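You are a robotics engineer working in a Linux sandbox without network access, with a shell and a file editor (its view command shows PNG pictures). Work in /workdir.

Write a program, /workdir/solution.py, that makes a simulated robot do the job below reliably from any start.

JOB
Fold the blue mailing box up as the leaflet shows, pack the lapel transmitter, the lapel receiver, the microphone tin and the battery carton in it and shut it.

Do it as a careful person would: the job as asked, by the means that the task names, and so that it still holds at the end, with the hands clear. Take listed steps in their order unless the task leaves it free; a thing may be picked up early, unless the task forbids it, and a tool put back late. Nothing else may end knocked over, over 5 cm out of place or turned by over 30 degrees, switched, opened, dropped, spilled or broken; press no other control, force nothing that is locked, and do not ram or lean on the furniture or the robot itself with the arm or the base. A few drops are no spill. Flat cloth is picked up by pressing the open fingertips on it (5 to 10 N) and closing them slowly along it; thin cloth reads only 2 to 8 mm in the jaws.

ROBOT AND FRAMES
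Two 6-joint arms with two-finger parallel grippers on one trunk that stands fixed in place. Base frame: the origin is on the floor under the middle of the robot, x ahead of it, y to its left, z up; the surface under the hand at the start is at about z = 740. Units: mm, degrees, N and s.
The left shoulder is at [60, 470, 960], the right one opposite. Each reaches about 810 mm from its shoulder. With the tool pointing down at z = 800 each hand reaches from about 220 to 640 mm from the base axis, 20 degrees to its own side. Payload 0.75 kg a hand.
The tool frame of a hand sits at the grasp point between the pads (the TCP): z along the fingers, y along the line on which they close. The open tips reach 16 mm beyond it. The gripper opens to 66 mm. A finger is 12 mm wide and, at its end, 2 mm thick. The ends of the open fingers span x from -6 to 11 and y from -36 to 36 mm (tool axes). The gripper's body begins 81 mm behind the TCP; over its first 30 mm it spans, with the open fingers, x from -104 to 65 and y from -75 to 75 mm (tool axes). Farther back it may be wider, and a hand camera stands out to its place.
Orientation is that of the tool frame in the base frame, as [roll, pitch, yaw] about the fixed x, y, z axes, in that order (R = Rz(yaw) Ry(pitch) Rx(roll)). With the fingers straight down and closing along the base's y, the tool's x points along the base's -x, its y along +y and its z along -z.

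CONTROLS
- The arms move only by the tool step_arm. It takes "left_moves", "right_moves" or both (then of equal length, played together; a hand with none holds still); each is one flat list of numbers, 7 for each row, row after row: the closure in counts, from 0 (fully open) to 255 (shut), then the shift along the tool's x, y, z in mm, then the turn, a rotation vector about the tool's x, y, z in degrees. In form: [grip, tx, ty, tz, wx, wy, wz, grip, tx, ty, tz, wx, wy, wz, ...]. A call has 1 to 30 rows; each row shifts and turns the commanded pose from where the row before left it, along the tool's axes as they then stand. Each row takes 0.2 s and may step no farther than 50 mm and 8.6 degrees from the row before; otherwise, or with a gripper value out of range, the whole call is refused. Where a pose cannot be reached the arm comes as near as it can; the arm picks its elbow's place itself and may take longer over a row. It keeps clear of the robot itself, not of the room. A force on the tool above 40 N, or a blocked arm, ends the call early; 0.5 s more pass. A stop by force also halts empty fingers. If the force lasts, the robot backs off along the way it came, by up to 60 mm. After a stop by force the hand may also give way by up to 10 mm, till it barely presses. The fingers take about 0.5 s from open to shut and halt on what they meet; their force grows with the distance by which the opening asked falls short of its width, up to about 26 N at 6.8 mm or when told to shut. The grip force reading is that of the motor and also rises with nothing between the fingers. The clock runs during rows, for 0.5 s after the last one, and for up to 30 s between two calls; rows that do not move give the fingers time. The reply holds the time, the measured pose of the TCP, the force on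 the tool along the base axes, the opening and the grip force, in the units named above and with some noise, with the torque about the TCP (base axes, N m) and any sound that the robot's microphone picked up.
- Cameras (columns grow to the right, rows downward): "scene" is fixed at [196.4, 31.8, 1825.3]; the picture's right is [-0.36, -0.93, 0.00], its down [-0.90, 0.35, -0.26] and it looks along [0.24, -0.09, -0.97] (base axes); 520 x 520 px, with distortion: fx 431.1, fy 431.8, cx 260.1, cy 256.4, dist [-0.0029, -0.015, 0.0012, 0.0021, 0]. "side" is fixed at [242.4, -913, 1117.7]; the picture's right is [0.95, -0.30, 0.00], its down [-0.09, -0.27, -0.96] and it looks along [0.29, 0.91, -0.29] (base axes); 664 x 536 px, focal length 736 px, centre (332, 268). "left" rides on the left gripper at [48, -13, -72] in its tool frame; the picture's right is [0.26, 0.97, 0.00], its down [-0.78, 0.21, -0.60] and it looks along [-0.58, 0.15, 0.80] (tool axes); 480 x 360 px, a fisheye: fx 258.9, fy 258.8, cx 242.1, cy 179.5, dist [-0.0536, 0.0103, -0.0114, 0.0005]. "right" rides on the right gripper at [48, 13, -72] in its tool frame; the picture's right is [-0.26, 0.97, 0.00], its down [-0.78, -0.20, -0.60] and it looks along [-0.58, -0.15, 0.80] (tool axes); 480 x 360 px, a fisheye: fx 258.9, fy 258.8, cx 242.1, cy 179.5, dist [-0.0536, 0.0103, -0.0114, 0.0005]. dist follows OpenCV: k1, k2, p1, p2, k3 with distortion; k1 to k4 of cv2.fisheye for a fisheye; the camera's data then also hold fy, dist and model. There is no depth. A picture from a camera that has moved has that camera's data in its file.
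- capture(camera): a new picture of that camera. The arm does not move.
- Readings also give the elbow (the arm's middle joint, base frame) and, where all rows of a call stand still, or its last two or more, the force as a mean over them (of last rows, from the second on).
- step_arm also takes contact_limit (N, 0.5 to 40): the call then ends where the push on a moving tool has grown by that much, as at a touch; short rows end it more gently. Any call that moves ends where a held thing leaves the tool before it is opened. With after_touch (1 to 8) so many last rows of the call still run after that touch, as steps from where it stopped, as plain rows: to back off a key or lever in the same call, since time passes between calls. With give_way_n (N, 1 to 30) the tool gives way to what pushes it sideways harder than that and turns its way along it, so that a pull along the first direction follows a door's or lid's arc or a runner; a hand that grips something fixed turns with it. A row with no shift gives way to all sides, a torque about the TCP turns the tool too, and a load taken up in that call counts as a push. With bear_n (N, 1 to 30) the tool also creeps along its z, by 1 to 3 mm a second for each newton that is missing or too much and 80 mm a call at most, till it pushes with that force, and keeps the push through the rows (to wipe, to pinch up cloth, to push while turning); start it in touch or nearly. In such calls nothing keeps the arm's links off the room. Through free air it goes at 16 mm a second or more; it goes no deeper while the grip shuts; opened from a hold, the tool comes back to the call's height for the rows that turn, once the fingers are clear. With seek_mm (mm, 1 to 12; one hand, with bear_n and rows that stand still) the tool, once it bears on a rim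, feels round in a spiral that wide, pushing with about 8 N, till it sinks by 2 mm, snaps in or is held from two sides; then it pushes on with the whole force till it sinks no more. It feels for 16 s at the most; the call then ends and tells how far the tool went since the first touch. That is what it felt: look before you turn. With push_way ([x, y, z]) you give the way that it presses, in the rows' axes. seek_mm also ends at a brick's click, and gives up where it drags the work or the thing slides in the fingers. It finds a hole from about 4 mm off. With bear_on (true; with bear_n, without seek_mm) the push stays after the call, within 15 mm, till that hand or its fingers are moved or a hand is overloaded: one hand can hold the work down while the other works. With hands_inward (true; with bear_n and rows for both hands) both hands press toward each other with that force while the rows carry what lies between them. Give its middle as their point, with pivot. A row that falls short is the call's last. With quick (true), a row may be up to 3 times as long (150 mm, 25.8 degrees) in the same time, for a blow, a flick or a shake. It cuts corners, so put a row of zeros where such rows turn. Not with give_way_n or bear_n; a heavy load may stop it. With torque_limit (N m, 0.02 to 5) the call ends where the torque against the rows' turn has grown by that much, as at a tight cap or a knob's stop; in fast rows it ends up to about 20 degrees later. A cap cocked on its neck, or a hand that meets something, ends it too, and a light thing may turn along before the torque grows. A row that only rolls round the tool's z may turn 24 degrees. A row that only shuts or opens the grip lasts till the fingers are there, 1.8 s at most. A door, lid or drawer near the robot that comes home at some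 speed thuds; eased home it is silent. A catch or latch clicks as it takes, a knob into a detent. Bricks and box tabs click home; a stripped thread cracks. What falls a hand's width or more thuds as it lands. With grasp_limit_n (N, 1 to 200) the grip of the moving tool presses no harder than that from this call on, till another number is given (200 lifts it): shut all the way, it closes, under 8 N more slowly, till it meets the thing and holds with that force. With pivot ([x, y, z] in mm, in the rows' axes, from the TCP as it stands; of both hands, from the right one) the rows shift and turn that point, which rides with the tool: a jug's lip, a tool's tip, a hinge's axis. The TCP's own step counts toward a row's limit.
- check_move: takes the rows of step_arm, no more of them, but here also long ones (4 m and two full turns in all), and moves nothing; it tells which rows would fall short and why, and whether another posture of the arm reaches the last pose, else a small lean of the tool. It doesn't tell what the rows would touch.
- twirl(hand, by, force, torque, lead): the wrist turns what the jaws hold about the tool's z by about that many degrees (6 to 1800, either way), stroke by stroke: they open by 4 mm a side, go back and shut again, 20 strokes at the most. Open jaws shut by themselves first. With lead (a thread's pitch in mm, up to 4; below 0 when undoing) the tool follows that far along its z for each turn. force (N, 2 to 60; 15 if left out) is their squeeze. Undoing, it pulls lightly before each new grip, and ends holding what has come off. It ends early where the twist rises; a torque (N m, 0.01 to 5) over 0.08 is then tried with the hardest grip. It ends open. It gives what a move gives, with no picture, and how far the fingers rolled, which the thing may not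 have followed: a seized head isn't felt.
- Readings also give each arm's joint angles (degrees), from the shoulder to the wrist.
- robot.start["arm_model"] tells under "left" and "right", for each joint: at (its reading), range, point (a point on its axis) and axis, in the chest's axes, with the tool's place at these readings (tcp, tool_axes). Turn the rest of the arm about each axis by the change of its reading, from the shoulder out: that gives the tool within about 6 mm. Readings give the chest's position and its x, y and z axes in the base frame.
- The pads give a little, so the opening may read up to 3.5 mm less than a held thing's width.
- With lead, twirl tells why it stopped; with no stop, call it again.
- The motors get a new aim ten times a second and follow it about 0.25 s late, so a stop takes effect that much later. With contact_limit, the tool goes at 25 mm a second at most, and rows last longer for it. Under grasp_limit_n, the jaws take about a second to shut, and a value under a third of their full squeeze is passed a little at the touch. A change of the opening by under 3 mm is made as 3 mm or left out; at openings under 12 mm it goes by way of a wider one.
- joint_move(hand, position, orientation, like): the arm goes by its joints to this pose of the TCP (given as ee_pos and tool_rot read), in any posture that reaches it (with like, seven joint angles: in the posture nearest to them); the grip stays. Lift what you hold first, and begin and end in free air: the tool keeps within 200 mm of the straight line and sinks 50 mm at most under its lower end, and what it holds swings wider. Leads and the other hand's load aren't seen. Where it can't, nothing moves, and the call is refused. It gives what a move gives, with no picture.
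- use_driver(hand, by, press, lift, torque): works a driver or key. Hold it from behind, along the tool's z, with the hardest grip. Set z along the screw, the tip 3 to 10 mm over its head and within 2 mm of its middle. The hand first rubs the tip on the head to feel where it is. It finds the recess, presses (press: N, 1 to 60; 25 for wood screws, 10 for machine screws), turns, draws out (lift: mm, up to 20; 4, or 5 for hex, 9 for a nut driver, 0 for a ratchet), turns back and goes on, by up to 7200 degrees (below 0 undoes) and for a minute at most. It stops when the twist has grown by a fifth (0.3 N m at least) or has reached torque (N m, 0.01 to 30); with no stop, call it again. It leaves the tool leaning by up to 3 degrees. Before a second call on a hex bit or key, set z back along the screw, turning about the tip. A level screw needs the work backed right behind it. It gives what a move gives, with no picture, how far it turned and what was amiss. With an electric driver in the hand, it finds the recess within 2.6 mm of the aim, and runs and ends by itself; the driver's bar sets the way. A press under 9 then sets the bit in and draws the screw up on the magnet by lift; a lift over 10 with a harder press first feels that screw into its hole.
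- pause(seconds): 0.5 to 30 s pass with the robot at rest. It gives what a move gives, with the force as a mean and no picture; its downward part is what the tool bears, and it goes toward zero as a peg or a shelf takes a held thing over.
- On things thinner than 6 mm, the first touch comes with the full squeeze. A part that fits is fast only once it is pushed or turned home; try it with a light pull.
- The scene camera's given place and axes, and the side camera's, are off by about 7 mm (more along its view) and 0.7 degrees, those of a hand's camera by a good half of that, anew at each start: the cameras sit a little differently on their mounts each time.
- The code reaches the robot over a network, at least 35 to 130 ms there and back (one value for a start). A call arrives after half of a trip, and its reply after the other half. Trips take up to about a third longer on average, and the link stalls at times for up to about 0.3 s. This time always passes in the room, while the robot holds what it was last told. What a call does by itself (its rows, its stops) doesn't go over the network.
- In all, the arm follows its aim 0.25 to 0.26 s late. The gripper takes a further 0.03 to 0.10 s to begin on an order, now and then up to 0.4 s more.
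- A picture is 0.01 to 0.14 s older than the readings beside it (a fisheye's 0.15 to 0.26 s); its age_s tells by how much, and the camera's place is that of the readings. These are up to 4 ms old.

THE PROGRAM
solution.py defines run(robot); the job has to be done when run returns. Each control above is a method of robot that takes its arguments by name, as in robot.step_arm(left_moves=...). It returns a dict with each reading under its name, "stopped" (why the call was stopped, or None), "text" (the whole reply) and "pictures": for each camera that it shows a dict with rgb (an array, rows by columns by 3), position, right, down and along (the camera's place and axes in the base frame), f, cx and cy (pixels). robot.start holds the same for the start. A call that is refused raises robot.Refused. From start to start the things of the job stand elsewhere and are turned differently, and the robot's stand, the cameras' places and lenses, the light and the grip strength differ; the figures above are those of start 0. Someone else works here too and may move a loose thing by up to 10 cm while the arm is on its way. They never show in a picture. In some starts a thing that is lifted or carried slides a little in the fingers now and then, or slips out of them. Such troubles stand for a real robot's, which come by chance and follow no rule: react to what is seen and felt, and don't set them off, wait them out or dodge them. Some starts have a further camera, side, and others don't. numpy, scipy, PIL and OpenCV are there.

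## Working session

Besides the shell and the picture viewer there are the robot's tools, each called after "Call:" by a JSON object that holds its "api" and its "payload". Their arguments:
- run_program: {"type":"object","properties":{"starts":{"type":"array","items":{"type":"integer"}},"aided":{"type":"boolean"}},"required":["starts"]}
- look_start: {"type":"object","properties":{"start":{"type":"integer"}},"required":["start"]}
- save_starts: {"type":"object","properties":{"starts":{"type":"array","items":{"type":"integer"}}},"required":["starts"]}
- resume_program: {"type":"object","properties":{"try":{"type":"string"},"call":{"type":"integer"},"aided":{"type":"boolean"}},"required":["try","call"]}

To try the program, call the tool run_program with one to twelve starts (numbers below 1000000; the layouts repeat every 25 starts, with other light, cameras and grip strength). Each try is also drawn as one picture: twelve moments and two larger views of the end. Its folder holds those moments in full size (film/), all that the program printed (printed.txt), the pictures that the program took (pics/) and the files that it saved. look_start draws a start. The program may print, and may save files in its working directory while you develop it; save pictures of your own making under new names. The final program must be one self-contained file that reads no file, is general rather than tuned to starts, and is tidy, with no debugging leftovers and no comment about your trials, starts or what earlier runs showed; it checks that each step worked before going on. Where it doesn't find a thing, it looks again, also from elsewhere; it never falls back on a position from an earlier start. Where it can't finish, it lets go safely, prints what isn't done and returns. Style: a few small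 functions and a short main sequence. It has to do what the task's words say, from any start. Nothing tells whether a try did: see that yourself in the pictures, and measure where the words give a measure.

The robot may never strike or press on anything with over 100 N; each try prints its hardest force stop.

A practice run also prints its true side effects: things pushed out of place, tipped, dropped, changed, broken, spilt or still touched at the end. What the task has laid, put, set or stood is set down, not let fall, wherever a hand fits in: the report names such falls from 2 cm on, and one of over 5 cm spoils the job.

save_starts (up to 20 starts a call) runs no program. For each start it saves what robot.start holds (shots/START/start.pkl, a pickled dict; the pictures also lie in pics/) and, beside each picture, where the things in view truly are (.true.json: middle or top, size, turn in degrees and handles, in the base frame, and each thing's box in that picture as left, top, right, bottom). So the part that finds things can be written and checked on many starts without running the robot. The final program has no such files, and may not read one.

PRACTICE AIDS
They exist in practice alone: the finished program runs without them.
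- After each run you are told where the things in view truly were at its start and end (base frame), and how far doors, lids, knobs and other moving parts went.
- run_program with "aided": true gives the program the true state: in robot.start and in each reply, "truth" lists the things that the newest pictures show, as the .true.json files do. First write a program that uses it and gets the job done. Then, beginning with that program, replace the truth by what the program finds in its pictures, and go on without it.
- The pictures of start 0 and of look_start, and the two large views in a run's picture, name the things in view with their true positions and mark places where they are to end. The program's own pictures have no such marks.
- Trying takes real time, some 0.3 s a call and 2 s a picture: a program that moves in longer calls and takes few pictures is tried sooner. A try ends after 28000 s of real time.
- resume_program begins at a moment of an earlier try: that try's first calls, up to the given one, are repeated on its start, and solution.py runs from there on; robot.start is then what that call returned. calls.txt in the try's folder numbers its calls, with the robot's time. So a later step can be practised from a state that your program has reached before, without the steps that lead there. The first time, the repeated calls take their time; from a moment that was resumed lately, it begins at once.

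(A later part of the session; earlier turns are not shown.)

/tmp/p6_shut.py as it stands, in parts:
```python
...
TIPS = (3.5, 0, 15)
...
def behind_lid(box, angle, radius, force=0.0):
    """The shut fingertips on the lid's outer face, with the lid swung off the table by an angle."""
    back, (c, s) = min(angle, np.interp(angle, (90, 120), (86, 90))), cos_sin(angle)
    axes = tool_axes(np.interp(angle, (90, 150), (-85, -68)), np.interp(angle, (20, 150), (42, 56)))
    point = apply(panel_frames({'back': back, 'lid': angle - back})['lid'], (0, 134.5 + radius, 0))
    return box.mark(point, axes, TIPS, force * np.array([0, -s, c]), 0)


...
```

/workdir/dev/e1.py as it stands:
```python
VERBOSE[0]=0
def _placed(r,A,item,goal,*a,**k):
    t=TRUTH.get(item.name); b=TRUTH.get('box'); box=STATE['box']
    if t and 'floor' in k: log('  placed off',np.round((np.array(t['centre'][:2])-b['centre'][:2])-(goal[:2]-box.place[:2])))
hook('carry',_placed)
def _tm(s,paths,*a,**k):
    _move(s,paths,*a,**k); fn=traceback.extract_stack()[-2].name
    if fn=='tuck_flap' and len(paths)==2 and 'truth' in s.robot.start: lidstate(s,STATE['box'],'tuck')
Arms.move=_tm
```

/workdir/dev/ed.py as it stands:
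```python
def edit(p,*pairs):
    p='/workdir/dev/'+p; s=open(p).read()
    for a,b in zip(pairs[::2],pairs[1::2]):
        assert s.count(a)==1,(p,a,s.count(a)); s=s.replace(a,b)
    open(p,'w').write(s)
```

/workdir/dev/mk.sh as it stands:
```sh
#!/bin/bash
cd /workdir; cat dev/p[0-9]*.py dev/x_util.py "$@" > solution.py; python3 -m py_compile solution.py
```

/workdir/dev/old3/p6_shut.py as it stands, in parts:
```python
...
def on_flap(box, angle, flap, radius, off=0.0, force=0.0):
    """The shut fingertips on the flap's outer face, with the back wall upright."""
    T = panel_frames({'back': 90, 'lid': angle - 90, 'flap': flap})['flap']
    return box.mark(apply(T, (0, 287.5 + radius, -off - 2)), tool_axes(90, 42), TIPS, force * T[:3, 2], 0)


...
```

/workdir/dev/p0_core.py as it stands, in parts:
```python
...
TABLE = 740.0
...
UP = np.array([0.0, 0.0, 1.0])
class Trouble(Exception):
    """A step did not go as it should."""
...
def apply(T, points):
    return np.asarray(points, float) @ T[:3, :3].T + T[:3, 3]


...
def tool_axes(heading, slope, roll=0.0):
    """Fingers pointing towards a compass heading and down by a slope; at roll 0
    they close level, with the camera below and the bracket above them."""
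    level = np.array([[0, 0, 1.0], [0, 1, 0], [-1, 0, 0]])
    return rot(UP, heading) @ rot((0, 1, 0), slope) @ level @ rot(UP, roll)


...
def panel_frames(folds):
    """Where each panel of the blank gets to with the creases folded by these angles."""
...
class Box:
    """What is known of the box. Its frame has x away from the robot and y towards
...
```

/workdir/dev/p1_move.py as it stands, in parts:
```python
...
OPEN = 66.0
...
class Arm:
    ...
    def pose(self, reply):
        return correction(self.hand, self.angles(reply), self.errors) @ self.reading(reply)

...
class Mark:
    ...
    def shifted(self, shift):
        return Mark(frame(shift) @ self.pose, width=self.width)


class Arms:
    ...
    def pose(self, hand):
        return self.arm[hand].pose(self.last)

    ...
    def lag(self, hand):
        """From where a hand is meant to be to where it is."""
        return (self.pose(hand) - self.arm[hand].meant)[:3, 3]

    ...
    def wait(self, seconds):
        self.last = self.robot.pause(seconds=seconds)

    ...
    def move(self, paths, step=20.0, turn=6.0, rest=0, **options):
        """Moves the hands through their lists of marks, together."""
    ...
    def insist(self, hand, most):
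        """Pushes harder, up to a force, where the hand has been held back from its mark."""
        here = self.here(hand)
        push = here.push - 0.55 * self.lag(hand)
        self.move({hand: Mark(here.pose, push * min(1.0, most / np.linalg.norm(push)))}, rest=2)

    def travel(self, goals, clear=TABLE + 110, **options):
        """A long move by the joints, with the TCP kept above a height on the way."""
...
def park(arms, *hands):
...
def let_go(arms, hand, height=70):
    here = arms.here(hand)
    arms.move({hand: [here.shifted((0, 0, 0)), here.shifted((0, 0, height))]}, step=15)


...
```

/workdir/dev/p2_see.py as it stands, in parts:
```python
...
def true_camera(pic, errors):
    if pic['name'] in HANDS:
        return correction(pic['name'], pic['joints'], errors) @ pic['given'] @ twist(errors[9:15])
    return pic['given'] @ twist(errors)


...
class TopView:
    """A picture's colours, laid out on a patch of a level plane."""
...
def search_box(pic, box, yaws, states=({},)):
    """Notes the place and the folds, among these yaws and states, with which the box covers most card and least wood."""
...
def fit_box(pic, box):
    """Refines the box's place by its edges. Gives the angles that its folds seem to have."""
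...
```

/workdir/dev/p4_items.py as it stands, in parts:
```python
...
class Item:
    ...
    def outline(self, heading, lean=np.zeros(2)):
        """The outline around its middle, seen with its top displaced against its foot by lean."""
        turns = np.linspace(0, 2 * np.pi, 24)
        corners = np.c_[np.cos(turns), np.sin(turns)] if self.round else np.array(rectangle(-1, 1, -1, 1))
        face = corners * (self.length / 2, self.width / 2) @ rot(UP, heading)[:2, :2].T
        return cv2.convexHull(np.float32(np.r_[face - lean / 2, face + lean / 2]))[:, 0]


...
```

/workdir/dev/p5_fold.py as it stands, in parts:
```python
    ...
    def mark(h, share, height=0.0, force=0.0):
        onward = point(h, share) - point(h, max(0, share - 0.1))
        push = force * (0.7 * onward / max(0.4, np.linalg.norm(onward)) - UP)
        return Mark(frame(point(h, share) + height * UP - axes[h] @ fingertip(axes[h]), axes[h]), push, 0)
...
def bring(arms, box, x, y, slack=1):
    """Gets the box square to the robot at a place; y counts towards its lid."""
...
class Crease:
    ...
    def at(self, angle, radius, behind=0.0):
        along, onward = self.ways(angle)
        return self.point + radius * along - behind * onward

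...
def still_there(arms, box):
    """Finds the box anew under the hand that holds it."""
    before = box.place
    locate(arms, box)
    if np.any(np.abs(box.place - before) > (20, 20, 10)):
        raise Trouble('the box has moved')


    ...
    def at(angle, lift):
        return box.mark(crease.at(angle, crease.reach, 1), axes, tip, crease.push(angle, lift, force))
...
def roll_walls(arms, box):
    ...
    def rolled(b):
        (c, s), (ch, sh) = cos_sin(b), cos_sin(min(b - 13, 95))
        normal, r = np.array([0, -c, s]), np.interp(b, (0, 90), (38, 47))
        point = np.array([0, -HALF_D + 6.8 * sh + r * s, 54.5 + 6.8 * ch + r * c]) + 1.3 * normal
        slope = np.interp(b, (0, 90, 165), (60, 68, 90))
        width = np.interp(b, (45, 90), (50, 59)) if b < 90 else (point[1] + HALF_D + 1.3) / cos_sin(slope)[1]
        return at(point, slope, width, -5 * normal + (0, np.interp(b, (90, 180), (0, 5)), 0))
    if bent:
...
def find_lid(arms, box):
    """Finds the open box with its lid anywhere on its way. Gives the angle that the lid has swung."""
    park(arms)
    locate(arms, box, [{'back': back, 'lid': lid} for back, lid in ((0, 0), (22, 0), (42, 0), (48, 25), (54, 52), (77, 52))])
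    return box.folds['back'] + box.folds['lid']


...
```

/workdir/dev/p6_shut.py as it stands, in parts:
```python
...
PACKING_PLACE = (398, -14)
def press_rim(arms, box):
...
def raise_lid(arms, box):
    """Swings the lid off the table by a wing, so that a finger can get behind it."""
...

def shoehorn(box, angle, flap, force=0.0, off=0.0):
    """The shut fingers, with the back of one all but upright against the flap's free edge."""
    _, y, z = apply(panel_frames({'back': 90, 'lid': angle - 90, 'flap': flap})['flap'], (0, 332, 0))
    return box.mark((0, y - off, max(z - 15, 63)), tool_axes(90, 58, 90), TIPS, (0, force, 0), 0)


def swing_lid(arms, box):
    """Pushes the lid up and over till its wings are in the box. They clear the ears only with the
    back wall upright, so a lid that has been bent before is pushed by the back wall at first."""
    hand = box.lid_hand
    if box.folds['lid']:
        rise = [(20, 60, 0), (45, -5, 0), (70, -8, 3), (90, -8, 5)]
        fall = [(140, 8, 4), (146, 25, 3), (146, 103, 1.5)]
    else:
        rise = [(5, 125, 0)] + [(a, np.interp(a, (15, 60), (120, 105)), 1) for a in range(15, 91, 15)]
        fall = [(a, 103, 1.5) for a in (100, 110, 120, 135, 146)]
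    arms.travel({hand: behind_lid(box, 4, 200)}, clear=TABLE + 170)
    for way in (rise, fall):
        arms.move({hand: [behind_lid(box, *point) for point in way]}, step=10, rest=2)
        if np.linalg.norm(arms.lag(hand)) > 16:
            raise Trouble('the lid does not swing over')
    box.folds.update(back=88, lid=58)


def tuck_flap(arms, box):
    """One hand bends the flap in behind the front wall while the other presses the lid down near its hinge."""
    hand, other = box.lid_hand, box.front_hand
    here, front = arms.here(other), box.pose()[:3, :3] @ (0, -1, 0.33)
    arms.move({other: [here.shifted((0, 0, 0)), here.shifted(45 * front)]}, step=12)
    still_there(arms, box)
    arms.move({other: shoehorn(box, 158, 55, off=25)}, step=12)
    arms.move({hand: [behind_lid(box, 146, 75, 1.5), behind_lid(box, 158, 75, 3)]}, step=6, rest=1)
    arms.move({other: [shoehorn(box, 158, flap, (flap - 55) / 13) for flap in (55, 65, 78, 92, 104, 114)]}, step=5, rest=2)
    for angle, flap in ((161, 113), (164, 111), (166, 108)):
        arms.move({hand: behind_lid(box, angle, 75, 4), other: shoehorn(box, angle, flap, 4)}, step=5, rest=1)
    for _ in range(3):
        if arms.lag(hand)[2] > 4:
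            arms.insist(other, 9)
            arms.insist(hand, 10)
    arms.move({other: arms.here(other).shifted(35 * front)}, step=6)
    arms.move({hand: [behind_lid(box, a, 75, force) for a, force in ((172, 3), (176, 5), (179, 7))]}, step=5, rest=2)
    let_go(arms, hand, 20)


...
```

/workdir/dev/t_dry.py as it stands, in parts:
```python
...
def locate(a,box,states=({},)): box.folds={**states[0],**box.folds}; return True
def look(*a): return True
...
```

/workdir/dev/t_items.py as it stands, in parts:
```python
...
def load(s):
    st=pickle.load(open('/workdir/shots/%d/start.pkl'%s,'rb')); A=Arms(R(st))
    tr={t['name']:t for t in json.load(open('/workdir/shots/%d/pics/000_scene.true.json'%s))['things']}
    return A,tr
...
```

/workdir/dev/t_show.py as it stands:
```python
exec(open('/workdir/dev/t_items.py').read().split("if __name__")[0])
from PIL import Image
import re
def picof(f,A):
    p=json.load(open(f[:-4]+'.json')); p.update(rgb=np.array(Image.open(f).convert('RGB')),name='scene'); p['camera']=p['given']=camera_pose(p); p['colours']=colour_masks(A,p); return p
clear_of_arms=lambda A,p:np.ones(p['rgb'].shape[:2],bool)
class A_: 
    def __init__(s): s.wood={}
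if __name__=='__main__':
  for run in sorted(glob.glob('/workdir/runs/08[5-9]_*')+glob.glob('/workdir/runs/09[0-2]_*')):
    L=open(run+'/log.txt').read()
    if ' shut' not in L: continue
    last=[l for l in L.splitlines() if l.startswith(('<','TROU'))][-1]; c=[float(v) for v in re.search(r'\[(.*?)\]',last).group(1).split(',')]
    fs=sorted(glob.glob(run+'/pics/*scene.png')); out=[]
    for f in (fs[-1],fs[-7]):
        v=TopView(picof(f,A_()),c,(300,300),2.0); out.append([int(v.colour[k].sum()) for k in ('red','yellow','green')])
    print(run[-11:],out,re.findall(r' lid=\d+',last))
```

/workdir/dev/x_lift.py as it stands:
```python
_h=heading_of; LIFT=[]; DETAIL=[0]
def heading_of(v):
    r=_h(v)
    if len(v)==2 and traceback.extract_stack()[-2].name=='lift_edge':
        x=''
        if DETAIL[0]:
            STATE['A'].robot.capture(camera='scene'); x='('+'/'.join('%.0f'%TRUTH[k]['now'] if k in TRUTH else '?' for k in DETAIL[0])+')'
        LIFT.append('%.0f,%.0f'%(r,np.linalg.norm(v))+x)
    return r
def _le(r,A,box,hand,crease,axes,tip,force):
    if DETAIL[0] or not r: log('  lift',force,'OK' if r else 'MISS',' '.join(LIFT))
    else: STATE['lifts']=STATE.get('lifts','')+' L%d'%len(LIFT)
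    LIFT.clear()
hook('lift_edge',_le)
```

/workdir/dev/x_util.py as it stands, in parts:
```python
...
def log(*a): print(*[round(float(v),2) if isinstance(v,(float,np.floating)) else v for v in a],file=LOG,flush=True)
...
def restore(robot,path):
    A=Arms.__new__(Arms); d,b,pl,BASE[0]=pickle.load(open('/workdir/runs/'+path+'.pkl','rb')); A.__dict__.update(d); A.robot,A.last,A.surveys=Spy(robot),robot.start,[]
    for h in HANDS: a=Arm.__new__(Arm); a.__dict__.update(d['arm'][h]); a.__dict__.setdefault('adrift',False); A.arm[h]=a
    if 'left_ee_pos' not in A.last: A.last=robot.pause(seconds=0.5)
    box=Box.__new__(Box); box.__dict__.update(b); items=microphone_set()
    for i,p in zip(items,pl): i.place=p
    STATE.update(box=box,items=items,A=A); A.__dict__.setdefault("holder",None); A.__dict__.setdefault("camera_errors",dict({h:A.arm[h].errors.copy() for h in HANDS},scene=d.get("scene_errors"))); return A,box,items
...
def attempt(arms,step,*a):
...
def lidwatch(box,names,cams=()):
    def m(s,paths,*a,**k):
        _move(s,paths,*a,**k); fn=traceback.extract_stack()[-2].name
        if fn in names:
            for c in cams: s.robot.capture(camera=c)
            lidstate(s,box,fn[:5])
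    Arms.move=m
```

Call:
{"api": "resume_program", "payload": {"try": "092_start18", "call": 544, "aided": true}}

```text
start 18: the program ran to its end; ended at 1285 s after 47 calls; force stops 0; side effects: none; picture: runs/107_start18/film.png
truly, at the start (base frame, mm): blue mailing box middle [438.0, 66.0, 741.0], turned -6.0 degrees; lapel transmitter middle [564.0, -338.0, 750.0], turned -118.0 degrees; blue mailing box inside top [439.0, 68.0, 743.0], turned -6.0 degrees; lapel receiver middle [270.0, -272.0, 750.0], turned -46.0 degrees; microphone tin middle [294.0, 415.0, 749.0], turned -38.0 degrees; battery carton middle [497.0, 513.0, 748.0], turned -133.0 degrees; blue mailing box lid middle [462.0, 276.0, 741.0], turned to 0.0 degrees (shut 90.0, open 0.0); blue mailing box lid flap middle [473.0, 374.0, 741.0], turned to 0.0 degrees (shut 90.0, open 0.0); blue mailing box left lid wing middle [345.0, 292.0, 741.0], turned to 0.0 degrees (shut 90.0, open 0.0); blue mailing box back wall middle [450.0, 174.0, 741.0], turned to -0.0 degrees (shut 90.0, open 0.0); blue mailing box right lid wing middle [579.0, 266.0, 741.0], turned to 0.0 degrees (shut 90.0, open 0.0); blue mailing box left back ear middle [323.0, 187.0, 741.0], turned to 0.0 degrees (shut 90.0, open 0.0); blue mailing box left front ear middle [299.0, -27.0, 741.0], turned to -0.0 degrees (shut 90.0, open 0.0); blue mailing box right back ear middle [578.0, 159.0, 741.0], turned to 0.0 degrees (shut 90.0, open 0.0); blue mailing box inner wall middle [420.0, -101.0, 741.0], turned to -0.0 degrees (shut 90.0, open 0.0); blue mailing box wall top middle [423.0, -71.0, 741.0], turned to -0.0 degrees (shut 90.0, open 0.0)
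truly, at the end (base frame, mm): blue mailing box middle [418.0, -39.0, 741.0], turned 1.0 degrees; lapel transmitter middle [456.0, -66.0, 753.0], turned -88.0 degrees; lapel receiver middle [375.0, -69.0, 753.0], turned -88.0 degrees; microphone tin middle [457.0, 3.0, 752.0], turned -109.0 degrees; battery carton middle [374.0, -7.0, 751.0], turned -89.0 degrees; blue mailing box lid flap middle [419.0, -100.0, 887.0], turned to -6.3 degrees (shut 90.0, open 0.0); blue mailing box wall top middle [419.0, -117.0, 795.0], turned to 88.3 degrees (shut 90.0, open 0.0); blue mailing box front wall middle [419.0, -121.0, 768.0], turned to 89.5 degrees (shut 90.0, open 0.0); blue mailing box inner wall middle [419.0, -114.0, 769.0], turned to 90.9 degrees (shut 90.0, open 0.0)
truly, parts that move: blue mailing box lid turns from 90 (shut) to 0 (open) degrees: 0 at the start, 0 to 93.3 on the way, 66.7 at the end; blue mailing box lid flap turns from 90 (shut) to 0 (open) degrees: 0 at the start, -44.6 to 49.8 on the way, -6.3 at the end; blue mailing box left lid wing turns from 90 (shut) to 0 (open) degrees: 0 at the start, 0 to 88 on the way, 87.6 at the end; blue mailing box back wall turns from 90 (shut) to 0 (open) degrees: -0 at the start, -0 to 89.4 on the way, 84.2 at the end; blue mailing box right lid wing turns from 90 (shut) to 0 (open) degrees: 0 at the start, 0 to 88.1 on the way, 88.1 at the end; blue mailing box left back ear turns from 90 (shut) to 0 (open) degrees: 0 at the start, 0 to 89.6 on the way, 89.2 at the end; blue mailing box left front ear turns from 90 (shut) to 0 (open) degrees: -0 at the start, -0 to -0 on the way, -0 at the end; blue mailing box right back ear turns from 90 (shut) to 0 (open) degrees: 0 at the start, 0 to 89.6 on the way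, 89.2 at the end
```

```bash
cd /workdir; cat $(ls -d runs/1[0-9][0-9]_* | tail -1)/log.txt | cut -c1-170 | head -30
```

```text
> 544 shut
553 swing B/L/F 88 54 22 w 87 88 [417.0, -44.0] 0 | [ 1. 85. 55.] e [ 1. -1.  8.] | [-18. -90.  32.] e [-17. -13. -27.]
555 swing B/L/F 83 63 23 w 88 88 [417.0, -45.0] 0 | [ -0.  -0. 114.] e [-0.  3.  1.] | [-18. -90.  31.] e [-17. -13. -27.]
557 tuck_ B/L/F 84 64 23 w 88 88 [418.0, -41.0] 0 | [ -0.  -1. 114.] e [-0.  3.  1.] | [  -2. -126.   75.] e [-2. -5.  1.]
560 tuck_ B/L/F 84 64 23 w 88 88 [418.0, -41.0] 0 | [ -0.  -2. 114.] e [-0.  2.  1.] | [  -3. -128.   73.] e [-3. -5. -0.]
562 tuck_ B/L/F 86 74 23 w 88 88 [418.0, -41.0] 0 | [-0. 15. 84.] e [-0.  3.  1.] | [  -3. -128.   73.] e [-2. -5.  0.]
564 tuck_ B/L/F 85 72 48 w 88 88 [427.0, -36.0] 0 | [ 8. 22. 87.] e [ 8. 10.  3.] | [  9. -86.  56.] e [  9. -26.  -7.]
566 tuck_ B/L/F 86 71 50 w 88 88 [428.0, -37.0] 0 | [ 9. 22. 87.] e [ 9. 11.  7.] | [  9. -86.  56.] e [  9. -24.  -7.]
568 tuck_ B/L/F 86 70 50 w 88 88 [428.0, -37.0] 0 | [10. 21. 87.] e [10. 11. 11.] | [ 10. -87.  56.] e [ 10. -24.  -7.]
570 tuck_ B/L/F 86 73 41 w 88 88 [429.0, -37.0] 0 | [10. 20. 84.] e [10. 11. 11.] | [ 10. -91.  54.] e [ 10. -25.  -9.]
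578 tuck_ B/L/F 87 78 -3 w 88 88 [409.0, -45.0] 0 | [-14.   3.  78.] e [-14.  -6.   5.] | [  -3. -106.   73.] e [-3. -6. -2.]
580 tuck_ B/L/F 88 92 -29 w 88 88 [417.0, -40.0] 0 | [-4.  7. 59.] e [-4.  0.  2.] | [  -2. -107.   73.] e [-2. -7. -1.]
< ok 49s d0 [418.0, -39.0] 1.0 Fw=90 inw=91 flap=-6 wtop=88
```

```bash
cd /workdir; cp -r dev/p6_shut.py dev/old6/p6_shoehorn.py; python3 - <<'E'
import sys; sys.path.insert(0,'dev')
from ed import edit
edit('p6_shut.py',
'''    """The shut fingers, with the back of one all but upright against the flap's free edge."""
    _, y, z = apply(panel_frames({'back': 90, 'lid': angle - 90, 'flap': flap})['flap'], (0, 332, 0))
    return box.mark((0, y - off, max(z - 15, 63)), tool_axes(90, 58, 90), TIPS, (0, force, 0), 0)
''','''    """The shut fingertips on the flap near its free edge. Should that slip
    past them, it meets the back of a finger, which is all but upright."""
    T = panel_frames({'back': 90, 'lid': angle - 90, 'flap': flap})['flap']
    _, y, z = apply(T, (0, 325, -off))
    return box.mark((0, y, max(z, 64)), tool_axes(90, 58, 90), TIPS, force * T[:3, 2], 0)
''',
'''    arms.move({other: shoehorn(box, 158, 55, off=25)}, step=12)
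''','''    arms.move({other: [shoehorn(box, 146, 55, off=55), shoehorn(box, 146, 10, off=20)]}, step=12)
''',
'''    arms.move({other: [shoehorn(box, 158, flap, (flap - 55) / 13) for flap in (55, 65, 78, 92, 104, 114)]}, step=5, rest=2)
''','''    arms.move({other: [shoehorn(box, 158, flap, max(0, flap - 50) / 15) for flap in range(10, 115, 13)]}, step=6, rest=2)
''',
'''            arms.insist(hand, 10)
''','''            arms.insist(hand, 10)
    if arms.lag(hand)[2] > 6:
        raise Trouble('the flap does not go in behind the front wall')
''')
E
cat > dev/e5.py <<'E'
def run(robot):
    p,drift=open('/workdir/dev/POINT').read().split()
    A,box,items=restore(robot,p)
    for a in A.arm.values(): a.adrift=drift=='0'
    lidwatch(box,('swing_lid','tuck_flap'))
    try: attempt(A,shut,box)
    except Trouble as e: log('GAVE UP',e)
E
echo 092_start18/c544 0 > dev/POINT; dev/mk.sh dev/x_lift.py dev/e1.py dev/e5.py
```

```text
(no output)
```

Call:
{"api": "resume_program", "payload": {"try": "092_start18", "call": 544, "aided": true}}

```text
start 18: the program ran to its end; ended at 1500 s after 155 calls; force stops 0; side effects: none; picture: runs/108_start18/film.png
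truly, at the start (base frame, mm): blue mailing box middle [438.0, 66.0, 741.0], turned -6.0 degrees; lapel transmitter middle [564.0, -338.0, 750.0], turned -118.0 degrees; blue mailing box inside top [439.0, 68.0, 743.0], turned -6.0 degrees; lapel receiver middle [270.0, -272.0, 750.0], turned -46.0 degrees; microphone tin middle [294.0, 415.0, 749.0], turned -38.0 degrees; battery carton middle [497.0, 513.0, 748.0], turned -133.0 degrees; blue mailing box lid middle [462.0, 276.0, 741.0], turned to 0.0 degrees (shut 90.0, open 0.0); blue mailing box lid flap middle [473.0, 374.0, 741.0], turned to 0.0 degrees (shut 90.0, open 0.0); blue mailing box left lid wing middle [345.0, 292.0, 741.0], turned to 0.0 degrees (shut 90.0, open 0.0); blue mailing box back wall middle [450.0, 174.0, 741.0], turned to -0.0 degrees (shut 90.0, open 0.0); blue mailing box right lid wing middle [579.0, 266.0, 741.0], turned to 0.0 degrees (shut 90.0, open 0.0); blue mailing box left back ear middle [323.0, 187.0, 741.0], turned to 0.0 degrees (shut 90.0, open 0.0); blue mailing box left front ear middle [299.0, -27.0, 741.0], turned to -0.0 degrees (shut 90.0, open 0.0); blue mailing box right back ear middle [578.0, 159.0, 741.0], turned to 0.0 degrees (shut 90.0, open 0.0); blue mailing box inner wall middle [420.0, -101.0, 741.0], turned to -0.0 degrees (shut 90.0, open 0.0); blue mailing box wall top middle [423.0, -71.0, 741.0], turned to -0.0 degrees (shut 90.0, open 0.0)
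truly, at the end (base frame, mm): blue mailing box middle [445.0, 33.0, 741.0], turned -5.0 degrees; lapel transmitter middle [477.0, -20.0, 753.0], turned -95.0 degrees; blue mailing box inside top [445.0, 35.0, 743.0], turned -5.0 degrees; lapel receiver middle [396.0, -12.0, 753.0], turned -95.0 degrees; microphone tin middle [486.0, 30.0, 752.0], turned -117.0 degrees; battery carton middle [400.0, 26.0, 751.0], turned -95.0 degrees; blue mailing box left lid wing middle [354.0, 111.0, 853.0], turned to 86.4 degrees (shut 90.0, open 0.0); blue mailing box lid middle [453.0, 123.0, 856.0], turned to 56.3 degrees (shut 90.0, open 0.0); blue mailing box left back ear middle [380.0, 119.0, 768.0], turned to 86.9 degrees (shut 90.0, open 0.0); blue mailing box lid flap middle [451.0, 94.0, 950.0], turned to -6.3 degrees (shut 90.0, open 0.0); blue mailing box back wall middle [454.0, 130.0, 762.0], turned to 51.9 degrees (shut 90.0, open 0.0)
truly, parts that move: blue mailing box lid turns from 90 (shut) to 0 (open) degrees: 0 at the start, 0 to 93 on the way, 56.3 at the end; blue mailing box lid flap turns from 90 (shut) to 0 (open) degrees: 0 at the start, -51.7 to 54 on the way, -6.3 at the end; blue mailing box left lid wing turns from 90 (shut) to 0 (open) degrees: 0 at the start, 0 to 88 on the way, 86.4 at the end; blue mailing box back wall turns from 90 (shut) to 0 (open) degrees: -0 at the start, -0 to 91.2 on the way, 51.9 at the end; blue mailing box right lid wing turns from 90 (shut) to 0 (open) degrees: 0 at the start, 0 to 88 on the way, 88 at the end; blue mailing box left back ear turns from 90 (shut) to 0 (open) degrees: 0 at the start, 0 to 112.3 on the way, 86.9 at the end; blue mailing box left front ear turns from 90 (shut) to 0 (open) degrees: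 -0 at the start, -0 to -0 on the way, -0 at the end; blue mailing box right back ear turns from 90 (shut) to 0 (open) degrees: 0 at the start, 0 to 112.1 on the way, 89.4 at the end
```

```bash
cd /workdir; cat $(ls -d runs/1[0-9][0-9]_* | tail -1)/log.txt | cut -c1-170 | head -30; echo 092_start18/c508 1 > dev/POINT
```

```text
> 544 shut
555 swing B/L/F 90 53 22 w 87 88 [418.0, -40.0] 0 | [ 4. 91. 47.] e [4. 4. 1.] | [ -3. -77.  57.] e [-3. -1. -2.]
557 swing B/L/F 91 43 54 w -999 88 [437.0, -54.0] 32 | [ 50.  36. 125.] e [49. 39. 12.] | [  10. -106.   49.] e [ 10. -29. -10.]
TROUBLE 557 Trouble('the lid does not swing over') [437.0, -54.0] -6.0 tilt 32 Bw=91 Fw=90 inw=91 LBear=112 lid=43 flap=54 RBear=112 Rwing=88 Rside=89 wtop=89
> 563 shut
572 swing B/L/F 84 48 36 w 86 -999 [436.0, -15.0] 0 | [-2. 81. 51.] e [-2. -6.  5.] | [ -3. -81.  56.] e [-3.  1. -3.]
574 swing B/L/F 83 63 35 w 87 88 [436.0, -15.0] 0 | [ -2.  -3. 110.] e [-2. -0. -3.] | [ -3. -81.  56.] e [-3.  1. -3.]
576 tuck_ B/L/F 83 63 35 w 87 88 [436.0, -15.0] 0 | [ -3.  -4. 110.] e [-3. -0. -3.] | [  -1. -127.   74.] e [-2. -0.  0.]
579 tuck_ B/L/F 83 63 35 w 87 88 [436.0, -15.0] 0 | [ -2.  12. 110.] e [-2. -1. -3.] | [ -2. -71. 174.] e [-2. -0. -0.]
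581 tuck_ B/L/F 86 77 35 w 88 88 [436.0, -15.0] 0 | [-3. 12. 81.] e [-3. -1. -3.] | [ -1. -71. 174.] e [-1.  0. -1.]
583 tuck_ B/L/F 87 81 50 w 88 88 [439.0, 4.0] 0 | [-3. 12. 79.] e [-3. -1. -4.] | [  0. -59.  76.] e [0. 2. 2.]
585 tuck_ B/L/F 87 84 42 w 88 88 [439.0, 5.0] 0 | [-4. 11. 74.] e [-4. -0. -6.] | [ -1. -57.  71.] e [-1.  4.  4.]
587 tuck_ B/L/F 87 86 36 w 88 88 [439.0, 5.0] 0 | [-5.  9. 71.] e [-4. -1. -5.] | [ -2. -59.  66.] e [-2.  4.  2.]
589 tuck_ B/L/F 88 86 36 w 88 88 [439.0, 5.0] 0 | [-4.  8. 69.] e [-4. -1. -5.] | [ -4. -61.  63.] e [-4.  5. -1.]
591 tuck_ B/L/F 88 86 36 w 88 88 [439.0, 5.0] 0 | [-4.  8. 69.] e [-4. -1. -5.] | [   2. -101.   76.] e [1. 0. 1.]
593 tuck_ B/L/F 90 88 1 w 88 88 [440.0, 4.0] 0 | [-3.  4. 60.] e [-3. -2.  3.] | [   1. -101.   77.] e [ 1. -0.  1.]
TROUBLE 599 Trouble('the lid does not go down') [440.0, 4.0] -6.0 Bw=90 Fw=90 LBear=90 Lwing=88 Lside=89 lid=88 Rwing=88 Rside=89 wtop=91
> 605 shut
614 swing B/L/F 90 53 16 w 87 88 [440.0, 4.0] 0 | [ 3. 90. 49.] e [3. 4. 2.] | [ -3. -76.  58.] e [-3. -1. -1.]
616 swing B/L/F 84 65 16 w 87 88 [440.0, 4.0] 0 | [ -2.  -3. 112.] e [-2. -0. -1.] | [ -3. -76.  58.] e [-3. -1. -1.]
618 tuck_ B/L/F 84 66 16 w 87 88 [440.0, 4.0] 0 | [ -2.  -4. 112.] e [-2. -1. -1.] | [   0. -120.   75.] e [ 0. -0.  1.]
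621 tuck_ B/L/F 84 66 16 w 87 88 [440.0, 4.0] 0 | [ -2.  -1. 112.] e [-2. -1. -1.] | [ -2. -72. 173.] e [-2. -1. -1.]
623 tuck_ B/L/F 86 78 16 w 88 88 [440.0, 4.0] 0 | [-3. 11. 81.] e [-3. -2. -3.] | [ -1. -71. 174.] e [-1. -0. -1.]
625 tuck_ B/L/F 87 82 36 w 88 88 [442.0, 25.0] 0 | [-3. 11. 80.] e [-3. -2. -3.] | [ -1. -58.  78.] e [-1.  3.  3.]
627 tuck_ B/L/F 87 84 35 w 88 88 [442.0, 26.0] 0 | [-4.  9. 76.] e [-4. -2. -4.] | [ -1. -58.  72.] e [-1.  4.  6.]
629 tuck_ B/L/F 87 86 28 w 88 88 [442.0, 26.0] 0 | [-4.  8. 72.] e [-4. -2. -4.] | [ -3. -58.  69.] e [-3.  5.  5.]
631 tuck_ B/L/F 88 86 28 w 88 88 [442.0, 26.0] 0 | [-4.  7. 70.] e [-4. -2. -4.] | [ -4. -61.  67.] e [-4.  5.  3.]
633 tuck_ B/L/F 88 86 28 w 88 88 [442.0, 26.0] 0 | [-4.  7. 70.] e [-4. -2. -4.] | [   0. -101.   77.] e [-0.  0.  1.]
635 tuck_ B/L/F 90 88 1 w 88 88 [442.0, 26.0] 0 | [-4.  4. 60.] e [-4. -2.  3.] | [  -0. -101.   76.] e [-1. -1.  1.]
TROUBLE 646 Trouble('the lid has sprung open') [443.0, 24.0] -6.0 Bw=52 LBear=87 Lwing=86 lid=54 flap=2
```

Call:
{"api": "resume_program", "payload": {"try": "092_start18", "call": 508, "aided": true}}

```text
start 18: the program ran to its end; ended at 1206 s after 47 calls; force stops 0; side effects: none; picture: runs/109_start18/film.png
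truly, at the start (base frame, mm): blue mailing box middle [438.0, 66.0, 741.0], turned -6.0 degrees; lapel transmitter middle [564.0, -338.0, 750.0], turned -118.0 degrees; blue mailing box inside top [439.0, 68.0, 743.0], turned -6.0 degrees; lapel receiver middle [270.0, -272.0, 750.0], turned -46.0 degrees; microphone tin middle [294.0, 415.0, 749.0], turned -38.0 degrees; battery carton middle [497.0, 513.0, 748.0], turned -133.0 degrees; blue mailing box lid middle [462.0, 276.0, 741.0], turned to 0.0 degrees (shut 90.0, open 0.0); blue mailing box lid flap middle [473.0, 374.0, 741.0], turned to 0.0 degrees (shut 90.0, open 0.0); blue mailing box left lid wing middle [345.0, 292.0, 741.0], turned to 0.0 degrees (shut 90.0, open 0.0); blue mailing box back wall middle [450.0, 174.0, 741.0], turned to -0.0 degrees (shut 90.0, open 0.0); blue mailing box right lid wing middle [579.0, 266.0, 741.0], turned to 0.0 degrees (shut 90.0, open 0.0); blue mailing box left back ear middle [323.0, 187.0, 741.0], turned to 0.0 degrees (shut 90.0, open 0.0); blue mailing box left front ear middle [299.0, -27.0, 741.0], turned to -0.0 degrees (shut 90.0, open 0.0); blue mailing box right back ear middle [578.0, 159.0, 741.0], turned to 0.0 degrees (shut 90.0, open 0.0); blue mailing box inner wall middle [420.0, -101.0, 741.0], turned to -0.0 degrees (shut 90.0, open 0.0); blue mailing box wall top middle [423.0, -71.0, 741.0], turned to -0.0 degrees (shut 90.0, open 0.0)
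truly, at the end (base frame, mm): blue mailing box middle [413.0, -36.0, 741.0], turned -1.0 degrees; lapel transmitter middle [450.0, -63.0, 753.0], turned -90.0 degrees; blue mailing box inside top [413.0, -34.0, 743.0], turned -1.0 degrees; lapel receiver middle [369.0, -63.0, 753.0], turned -89.0 degrees; microphone tin middle [453.0, 5.0, 752.0], turned -110.0 degrees; battery carton middle [370.0, -3.0, 751.0], turned -90.0 degrees; blue mailing box left front ear middle [340.0, -113.0, 768.0], turned to 89.6 degrees (shut 90.0, open 0.0); blue mailing box wall top middle [412.0, -114.0, 795.0], turned to 88.3 degrees (shut 90.0, open 0.0); blue mailing box front wall middle [412.0, -117.0, 768.0], turned to 89.5 degrees (shut 90.0, open 0.0); blue mailing box inner wall middle [412.0, -110.0, 769.0], turned to 91.0 degrees (shut 90.0, open 0.0); blue mailing box lid flap middle [412.0, -106.0, 766.0], turned to 85.1 degrees (shut 90.0, open 0.0)
truly, parts that move: blue mailing box lid turns from 90 (shut) to 0 (open) degrees: 0 at the start, -1 to 94.7 on the way, 94.7 at the end; blue mailing box lid flap turns from 90 (shut) to 0 (open) degrees: 0 at the start, 0 to 106 on the way, 85.1 at the end; blue mailing box left lid wing turns from 90 (shut) to 0 (open) degrees: 0 at the start, 0 to 90.4 on the way, 88.1 at the end; blue mailing box back wall turns from 90 (shut) to 0 (open) degrees: -0 at the start, -0 to 90.5 on the way, 87.7 at the end; blue mailing box right lid wing turns from 90 (shut) to 0 (open) degrees: 0 at the start, 0 to 88.1 on the way, 88.1 at the end; blue mailing box left back ear turns from 90 (shut) to 0 (open) degrees: 0 at the start, 0 to 90 on the way, 89.5 at the end; blue mailing box left front ear turns from 90 (shut) to 0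 (open) degrees: -0 at the start, -0 to 90.2 on the way, 89.6 at the end; blue mailing box right back ear turns from 90 (shut) to 0 (open) degrees: 0 at the start, 0 to 90 on the way, 89.5 at the end
```

```bash
cd /workdir; cat $(ls -d runs/1[0-9][0-9]_* | tail -1)/log.txt | cut -c1-170 | head -30
```

```text
> 508 shut
523 swing B/L/F -999 8 59 w 86 88 [412.0, -37.0] 0 | [  1.  89. 163.] e [1. 2. 4.] | [ -3. -88.  54.] e [ -2. -13.  -5.]
525 swing B/L/F 90 52 59 w 88 88 [412.0, -37.0] 0 | [  1.  -2. 118.] e [1. 1. 5.] | [ -3. -88.  54.] e [ -2. -13.  -5.]
527 tuck_ B/L/F 90 52 59 w 88 88 [413.0, -36.0] 0 | [  1.  -3. 117.] e [1. 1. 4.] | [  -2. -126.   75.] e [-2. -5.  1.]
530 tuck_ B/L/F 90 53 59 w 88 88 [413.0, -36.0] 0 | [ -7.   2. 117.] e [0. 0. 4.] | [ -3. -76. 175.] e [-3. -5.  0.]
532 tuck_ B/L/F 90 66 59 w 88 88 [413.0, -36.0] 0 | [-1. 12. 88.] e [-1. -0.  5.] | [ -3. -75. 175.] e [-3. -4.  0.]
534 tuck_ B/L/F 89 69 106 w 88 88 [413.0, -36.0] 0 | [-1. 12. 87.] e [-1. -0.  3.] | [ -3. -65.  76.] e [-3. -4.  2.]
536 tuck_ B/L/F 88 73 106 w 88 88 [413.0, -36.0] 0 | [-1. 11. 83.] e [-1.  1.  3.] | [ -3. -65.  69.] e [-3. -3.  3.]
538 tuck_ B/L/F 87 77 101 w 88 88 [413.0, -36.0] 0 | [-1. 11. 79.] e [-1.  2.  3.] | [ -3. -67.  66.] e [-3. -3.  2.]
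540 tuck_ B/L/F 86 81 94 w 88 88 [413.0, -36.0] 0 | [-1. 10. 75.] e [-1.  1.  1.] | [ -3. -69.  65.] e [-3. -4.  1.]
542 tuck_ B/L/F 87 81 93 w 88 88 [413.0, -36.0] 0 | [-1. 10. 75.] e [-1.  1.  1.] | [  -0. -105.   77.] e [-2. -4.  1.]
544 tuck_ B/L/F 88 95 85 w 88 -999 [413.0, -35.0] 0 | [-1.  9. 55.] e [-1.  2. -2.] | [  -1. -105.   77.] e [-2. -4.  1.]
< ok 51s d0 [413.0, -36.0] -1.0 Fw=90 inw=91 LFear=90 flap=85 wtop=88
```

```bash
cd /workdir; python3 - <<'E'
import sys; sys.path.insert(0,'dev')
from ed import edit
s=open('dev/p6_shut.py').read()
a=s.index('def swing_lid'); b=s.index('def tuck_flap')
edit('p6_shut.py',s[a:b],'''def swing_lid(arms, box):
    """Pushes the lid up and over till its wings are in the box."""
    hand = box.lid_hand
    arms.travel({hand: behind_lid(box, 4, 200)}, clear=TABLE + 170)
    arms.move({hand: [behind_lid(box, 5, 125)] +
               [behind_lid(box, a, np.interp(a, (15, 60), (120, 105)), 1) for a in range(15, 91, 15)]}, step=12, rest=2)
    for angle in (100, 110, 120, 133, 146):
        arms.move({hand: behind_lid(box, angle, 103, 1.5)}, step=10)
        if np.linalg.norm(arms.lag(hand)) > 18:
            raise Trouble('the lid does not swing over')
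    box.folds.update(back=88, lid=58)


''')
E
cat > dev/t_show2.py <<'E'
exec(open('/workdir/dev/t_show.py').read().rsplit("if __name__",1)[0])
for run in sorted(glob.glob('/workdir/runs/08[7-9]_*')+glob.glob('/workdir/runs/09[0-2]_*')+glob.glob('/workdir/runs/10[57]_*')):
    L=open(run+'/log.txt').read()
    if ' shut' not in L: continue
    last=[l for l in L.splitlines() if l.startswith(('<','TROU'))][-1]; c=[float(v) for v in re.search(r'\[(.*?)\]',last).group(1).split(',')]
    d,b,pl,_=pickle.load(open(sorted(glob.glob(run+'/c*.pkl'),key=lambda f:int(f.split('/')[-1][1:-4]))[-1],'rb'))
    box=Box.__new__(Box); box.__dict__.update(b)
    pic=picof(sorted(glob.glob(run+'/pics/*scene.png'))[-1],A_())
    if 'camera_errors' in d: pic['camera']=true_camera(pic,d['camera_errors']['scene'])
    search_box(pic,box,box.place[2]+np.arange(-30,31,3),[{'back':90,'lid':90,'flap':90},{'back':86,'lid':74,'flap':58},{'back':84,'lid':66,'flap':20}])
    f=fit_box(pic,box); print(run[-11:],box.folds['lid'],'%.0f %.0f %.0f'%(f['back'],f['lid'],f['flap']),box.place[:2]-c)
E
python3 dev/t_show2.py
```

```text
087_start11 90 85 88 90 [ 8.61 -1.4 ]
/087_start5 90 93 80 90 [ 0.14 11.19]
/087_start7 90 93 85 90 [-11.12   2.26]
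/087_start8 90 86 87 90 [ 4.26 -1.04]
/088_start1 90 85 87 90 [ 18.1  -12.75]
088_start17 90 82 90 90 [ 2.76 -8.45]
/088_start9 90 90 95 90 [0.6  6.57]
/091_start2 90 86 91 90 [12.22  0.64]
091_start20 90 87 86 90 [ 0.76 -3.8 ]
091_start21 90 85 88 90 [-1.15 -5.77]
091_start24 90 86 91 90 [4.17 1.36]
092_start10 90 91 82 90 [1.15 4.93]
092_start13 90 92 85 90 [ 5.64 -1.58]
092_start14 90 87 90 90 [5.6  2.09]
092_start15 90 94 84 90 [6.97 0.29]
092_start16 90 84 76 90 [2.04 7.81]
092_start18 74 83 90 65 [0.87 4.69]
/092_start4 90 92 89 90 [ 1.56 -0.51]
105_start18 90 88 86 90 [0.08 1.98]
107_start18 66 82 64 1 [-0.36  1.02]
```

```bash
cd /workdir; python3 - <<'E'
s=open('dev/p6_shut.py').read()
a=s.index('def swing_lid')
s=s[:a]+'''def swing_lid(arms, box):
    """Pushes the lid up and over till its wings are in the box, with the other hand on the rim."""
    hand, holder = box.lid_hand, box.front_hand
    if find_lid(arms, box) == 0:
        bring(arms, box, *PACKING_PLACE, slack=3)
    press_rim(arms, box)
    if box.folds['back'] == 0:
        raise_lid(arms, box)
    still_there(arms, box)
    arms.travel({hand: behind_lid(box, 4, 200)}, clear=TABLE + 170)
    arms.move({hand: [behind_lid(box, 5, 125)] +
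               [behind_lid(box, a, np.interp(a, (15, 60), (120, 105)), 1) for a in range(15, 91, 15)]}, step=12, rest=2)
    for angle in (100, 110, 120, 133, 146):
        arms.move({hand: behind_lid(box, angle, 103, 1.5)}, step=10)
        if np.linalg.norm(arms.lag(hand)) > 18:
            raise Trouble('the lid does not swing over')
    here = arms.here(holder)
    arms.move({holder: [here.shifted((0, 0, 0)), here.shifted(box.pose()[:3, :3] @ (0, -45, 15))]}, step=12)
    box.folds.update(back=88, lid=58, flap=58)
    still_there(arms, box)


def tuck_flap(arms, box):
    """One hand bends the flap in behind the front wall while the other presses the lid down near its hinge."""
    hand, other = box.lid_hand, box.front_hand
    arms.travel({other: on_flap(box, 146, 55, off=55)})
    arms.move({hand: [behind_lid(box, 146, 75, 1.5), behind_lid(box, 158, 75, 3)]}, step=6, rest=1)
    arms.move({other: [on_flap(box, 158, flap, max(0, flap - 50) / 15) for flap in range(10, 115, 13)]}, step=6, rest=2)
    for angle, flap in ((161, 113), (164, 111), (166, 108)):
        arms.move({hand: behind_lid(box, angle, 75, 4), other: on_flap(box, angle, flap, 4)}, step=5, rest=1)
    for _ in range(3):
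        if arms.lag(hand)[2] > 4:
            arms.insist(other, 9)
            arms.insist(hand, 10)
    if arms.lag(hand)[2] > 6:
        raise Trouble('the flap does not go in behind the front wall')
    arms.move({other: arms.here(other).shifted(box.pose()[:3, :3] @ (0, -35, 12))}, step=6)
    arms.move({hand: [behind_lid(box, a, 75, force) for a, force in ((172, 3), (176, 5), (179, 7))]}, step=5, rest=2)
    let_go(arms, hand, 20)
    park(arms, other)


def press_lid(arms, box):
    """Presses the lid home near its front, and keeps it there while the creases settle."""
    hand, home = box.lid_hand, behind_lid(box, 180, 125)
    arms.travel({hand: home.shifted(25 * UP)}, clear=TABLE + 95)
    arms.move({hand: [home.shifted(8 * UP), behind_lid(box, 180, 125, 9)]}, step=8)
    arms.wait(10)
    if arms.lag(hand)[2] > 5:
        raise Trouble('the lid does not go down')
    let_go(arms, hand)


def lid_state(arms, box):
    """Open if the colours of the contents show; else ajar or shut, by the box's outline."""
    park(arms)
    arms.wait(4)
    view = TopView(look(arms), box.place, (330, 330), 2.0)
    if sum(view.colour[name].sum() for name in ('red', 'yellow', 'green')) > 50:
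        return 'open'
    locate(arms, box, [dict(zip(('back', 'lid', 'flap'), angles)) for angles in ((90, 90, 90), (86, 74, 58), (84, 66, 20))])
    return 'shut' if box.folds['lid'] == 90 else 'ajar'


def shut(arms, box):
    state = lid_state(arms, box)
    if state == 'open':
        swing_lid(arms, box)
    if state == 'ajar':
        arms.travel({box.lid_hand: behind_lid(box, 140, 90)}, clear=TABLE + 170)
    if state != 'shut':
        tuck_flap(arms, box)
    press_lid(arms, box)
    if lid_state(arms, box) != 'shut':
        raise Trouble('the lid has sprung open')
'''
a=s.index('def shoehorn'); b=s.index('def swing_lid')
f=s[a:b].replace('shoehorn','on_flap'); s=s[:a]+s[b:]; s=s.replace('def tuck_flap',f+'def tuck_flap')
open('dev/p6_shut.py','w').write(s)
E
cat > dev/e6.py <<'E'
def run(robot):
    A,box,items=restore(robot,'096_start12/c286') if 0 else (None,)*3
E
cat dev/e3.py dev/e4.py; sed -n '/^def roll_walls/,/^def pinch_walls/p' dev/p5_fold.py | tail -12
```

```text
START='096_start12/end'
VERBOSE[0]=1
Arms.move=_wmove
for f in ('roll_walls',): WATCH[f]=['scene']
def run(robot):
    A,box,items=restore(robot,START); box.folds.setdefault('front',40)
    attempt(A,roll_front,box); snap(A,'end')
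        arms.travel({hand: at((0, -90, 110), 55, OPEN)})
        arms.move({hand: [at((0, -90, 66), 55, OPEN), at((0, -30, 66), 55, OPEN, (0, 2, 0))]}, step=8)
    else:
        arms.move({hand: [at(FRONT.at(70, 190), 60, 20), at(FRONT.at(25, 150), 55, 0), at(FRONT.at(25, 105), 55, 0)]})
        arms.move({hand: [at(FRONT.at(a, 97, 3), 55 + a / 18, np.interp(a, (45, 80), (0, 50)), FRONT.push(a, 2.5))
                          for a in np.linspace(35, 88, 7)]}, step=8)
    arms.move({hand: [rolled(b) for b in (*range(90 * bent, 160, 15), 160)]}, step=5, rest=1)
    for y, z, width, push in ((-67, 11, 36, 0), (-67, 4, 36, 2), (-73, 5, 20, 0)):
        arms.move({hand: astride_front(box, y, z, width, push)}, step=4, rest=int(z < 10))


def pinch_walls(arms, box):
```

```bash
cd /workdir; python3 - <<'E'
import sys; sys.path.insert(0,'dev')
from ed import edit
edit('p5_fold.py',
'''at((0, -30, 66), 55, OPEN, (0, 2, 0))]}, step=8)''','''at((0, -28, 66), 55, OPEN, (0, 7, 0))]}, step=8, rest=2)''',
'''-5 * normal + (0, np.interp(b, (90, 180), (0, 5)), 0))''','''-5 * normal + (0, np.interp(b, (90, 180), (4 * bent, 5)), 0))''')
E
dev/mk.sh dev/x_lift.py dev/e4.py dev/e3.py
```

```text
(no output)
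```

Call:
{"api": "resume_program", "payload": {"try": "096_start12", "call": 286, "aided": true}}

```text
start 12: the program crashed; ended at 1026 s after 228 calls; force stops 4, the hardest at 40 N; side effects: none; picture: runs/110_start12/film.png
truly, at the start (base frame, mm): blue mailing box middle [438.0, -47.0, 741.0], turned -15.0 degrees; lapel transmitter middle [385.0, -338.0, 750.0], turned -3.0 degrees; blue mailing box inside top [438.0, -45.0, 743.0], turned -15.0 degrees; lapel receiver middle [473.0, -421.0, 750.0], turned -102.0 degrees; microphone tin middle [313.0, 323.0, 749.0], turned -106.0 degrees; battery carton middle [470.0, 432.0, 748.0], turned -41.0 degrees; blue mailing box left back ear middle [342.0, 90.0, 741.0], turned to 0.0 degrees (shut 90.0, open 0.0); blue mailing box left lid wing middle [379.0, 191.0, 741.0], turned to 0.0 degrees (shut 90.0, open 0.0); blue mailing box left side middle [314.0, -14.0, 741.0], turned to 0.0 degrees (shut 90.0, open 0.0); blue mailing box back wall middle [466.0, 58.0, 741.0], turned to -0.0 degrees (shut 90.0, open 0.0); blue mailing box inner wall middle [395.0, -209.0, 741.0], turned to -0.0 degrees (shut 90.0, open 0.0); blue mailing box wall top middle [402.0, -180.0, 741.0], turned to -0.0 degrees (shut 90.0, open 0.0); blue mailing box front wall middle [410.0, -152.0, 741.0], turned to -0.0 degrees (shut 90.0, open 0.0); blue mailing box lid middle [492.0, 157.0, 741.0], turned to 0.0 degrees (shut 90.0, open 0.0); blue mailing box left front ear middle [286.0, -118.0, 741.0], turned to -0.0 degrees (shut 90.0, open 0.0); blue mailing box right front ear middle [534.0, -184.0, 741.0], turned to -0.0 degrees (shut 90.0, open 0.0)
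truly, at the end (base frame, mm): blue mailing box middle [422.0, -74.0, 741.0], turned -6.0 degrees; lapel transmitter middle [348.0, -442.0, 750.0], turned -53.0 degrees; blue mailing box inside top [422.0, -72.0, 743.0], turned -6.0 degrees; lapel receiver middle [473.0, -421.0, 750.0], turned -102.0 degrees; microphone tin middle [365.0, 437.0, 749.0], turned -114.0 degrees; battery carton middle [470.0, 432.0, 748.0], turned -41.0 degrees; blue mailing box wall top middle [409.0, -192.0, 784.0], turned to 24.0 degrees (shut 90.0, open 0.0); blue mailing box lid flap middle [457.0, 234.0, 752.0], turned to 0.6 degrees (shut 90.0, open 0.0); blue mailing box inner wall middle [411.0, -171.0, 800.0], turned to 79.0 degrees (shut 90.0, open 0.0); blue mailing box left lid wing middle [330.0, 152.0, 748.0], turned to 0.6 degrees (shut 90.0, open 0.0); blue mailing box left front ear middle [339.0, -145.0, 770.0], turned to 87.7 degrees (shut 90.0, open 0.0); blue mailing box front wall middle [411.0, -173.0, 761.0], turned to 46.9 degrees (shut 90.0, open 0.0); blue mailing box right front ear middle [486.0, -162.0, 769.0], turned to 85.1 degrees (shut 90.0, open 0.0); blue mailing box lid middle [446.0, 136.0, 748.0], turned to -1.7 degrees (shut 90.0, open 0.0); blue mailing box left side middle [319.0, -62.0, 768.0], turned to 85.5 degrees (shut 90.0, open 0.0)
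truly, parts that move: blue mailing box left back ear turns from 90 (shut) to 0 (open) degrees: 0 at the start, 0 to 85.3 on the way, 47.5 at the end; blue mailing box left lid wing turns from 90 (shut) to 0 (open) degrees: 0 at the start, 0 to 0.6 on the way, 0.6 at the end; blue mailing box left side turns from 90 (shut) to 0 (open) degrees: 0 at the start, 0 to 91.9 on the way, 85.5 at the end; blue mailing box back wall turns from 90 (shut) to 0 (open) degrees: -0 at the start, -0.3 to 24.8 on the way, 3.8 at the end; blue mailing box inner wall turns from 90 (shut) to 0 (open) degrees: -0 at the start, -0 to 132.3 on the way, 79 at the end; blue mailing box wall top turns from 90 (shut) to 0 (open) degrees: -0 at the start, -4.6 to 58.9 on the way, 24 at the end; blue mailing box front wall turns from 90 (shut) to 0 (open) degrees: -0 at the start, -0 to 90.5 on the way, 46.9 at the end; blue mailing box lid turns from 90 (shut) to 0 (open) degrees: 0 at the start, -2.6 to 0.2 on the way, -1.7 at the end
Traceback (most recent call last):
  File "solution.py", line 1565, in attempt
    return step(arms, *arguments)
  File "solution.py", line 1680, in logged
    try: r=step(arms,*a)
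           ~~~~^^^^^^^^^
  File "solution.py", line 1366, in roll_front
    pinch_walls(arms, box)
    ~~~~~~~~~~~^^^^^^^^^^^
  File "solution.py", line 1332, in pinch_walls
    pinch(4, 0, 3, 1.8 * force, force)
    ~~~~~^^^^^^^^^^^^^^^^^^^^^^^^^^^^^
  File "solution.py", line 1324, in pinch
    arms.move({hand: astride_front(box, -77, z, width, push)}, step=4, rest=rest, grasp_limit_n=force)
    ~~~~~~~~~^^^^^^^^^^^^^^^^^^^^^^^^^^^^^^^^^^^^^^^^^^^^^^^^^^^^^^^^^^^^^^^^^^^^^^^^^^^^^^^^^^^^^^^^^
  File "solution.py", line 1693, in _wmove
    _move(s,paths,*a,**k)
    ~~~~~^^^^^^^^^^^^^^^^
  File "solution.py", line 452, in move
    self.play({h: o + o[-1:] * rest for h, o in orders.items()}, **options)
    ~~~~~~~~~^^^^^^^^^^^^^^^^^^^^^^^^^^^^^^^^^^^^^^^^^^^^^^^^^^^^^^^^^^^^^^
  File "solution.py", line 429, in play
    self.play({h: orders[h][:done][-1:] if h in orders else [standing[h]] for h in HANDS}, 12, patience)
    ~~~~~~~~~^^^^^^^^^^^^^^^^^^^^^^^^^^^^^^^^^^^^^^^^^^^^^^^^^^^^^^^^^^^^^^^^^^^^^^^^^^^^^^^^^^^^^^^^^^^
  File "solution.py", line 427, in play
    raise Trouble(stop)
<run_path>.Trouble: stopped in row 5 (right hand): the force on the tool passed its limit at 40 N (the readings are from after the stop); the commanded pose is now the measured one

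During handling of the above exception, another exception occurred:

Traceback (most recent call last):
  File "solution.py", line 1731, in run
    attempt(A,roll_front,box); snap(A,'end')
    ~~~~~~~^^^^^^^^^^^^^^^^^^
  File "solution.py", line 1683, in attempt
    return _attempt(arms,logged,*a)
  File "solution.py", line 1569, in attempt
    raise Trouble(trouble)
<run_path>.Trouble: stopped in row 5 (right hand): the force on the tool passed its limit at 40 N (the readings are from after the stop); the commanded pose is now the measured one
```

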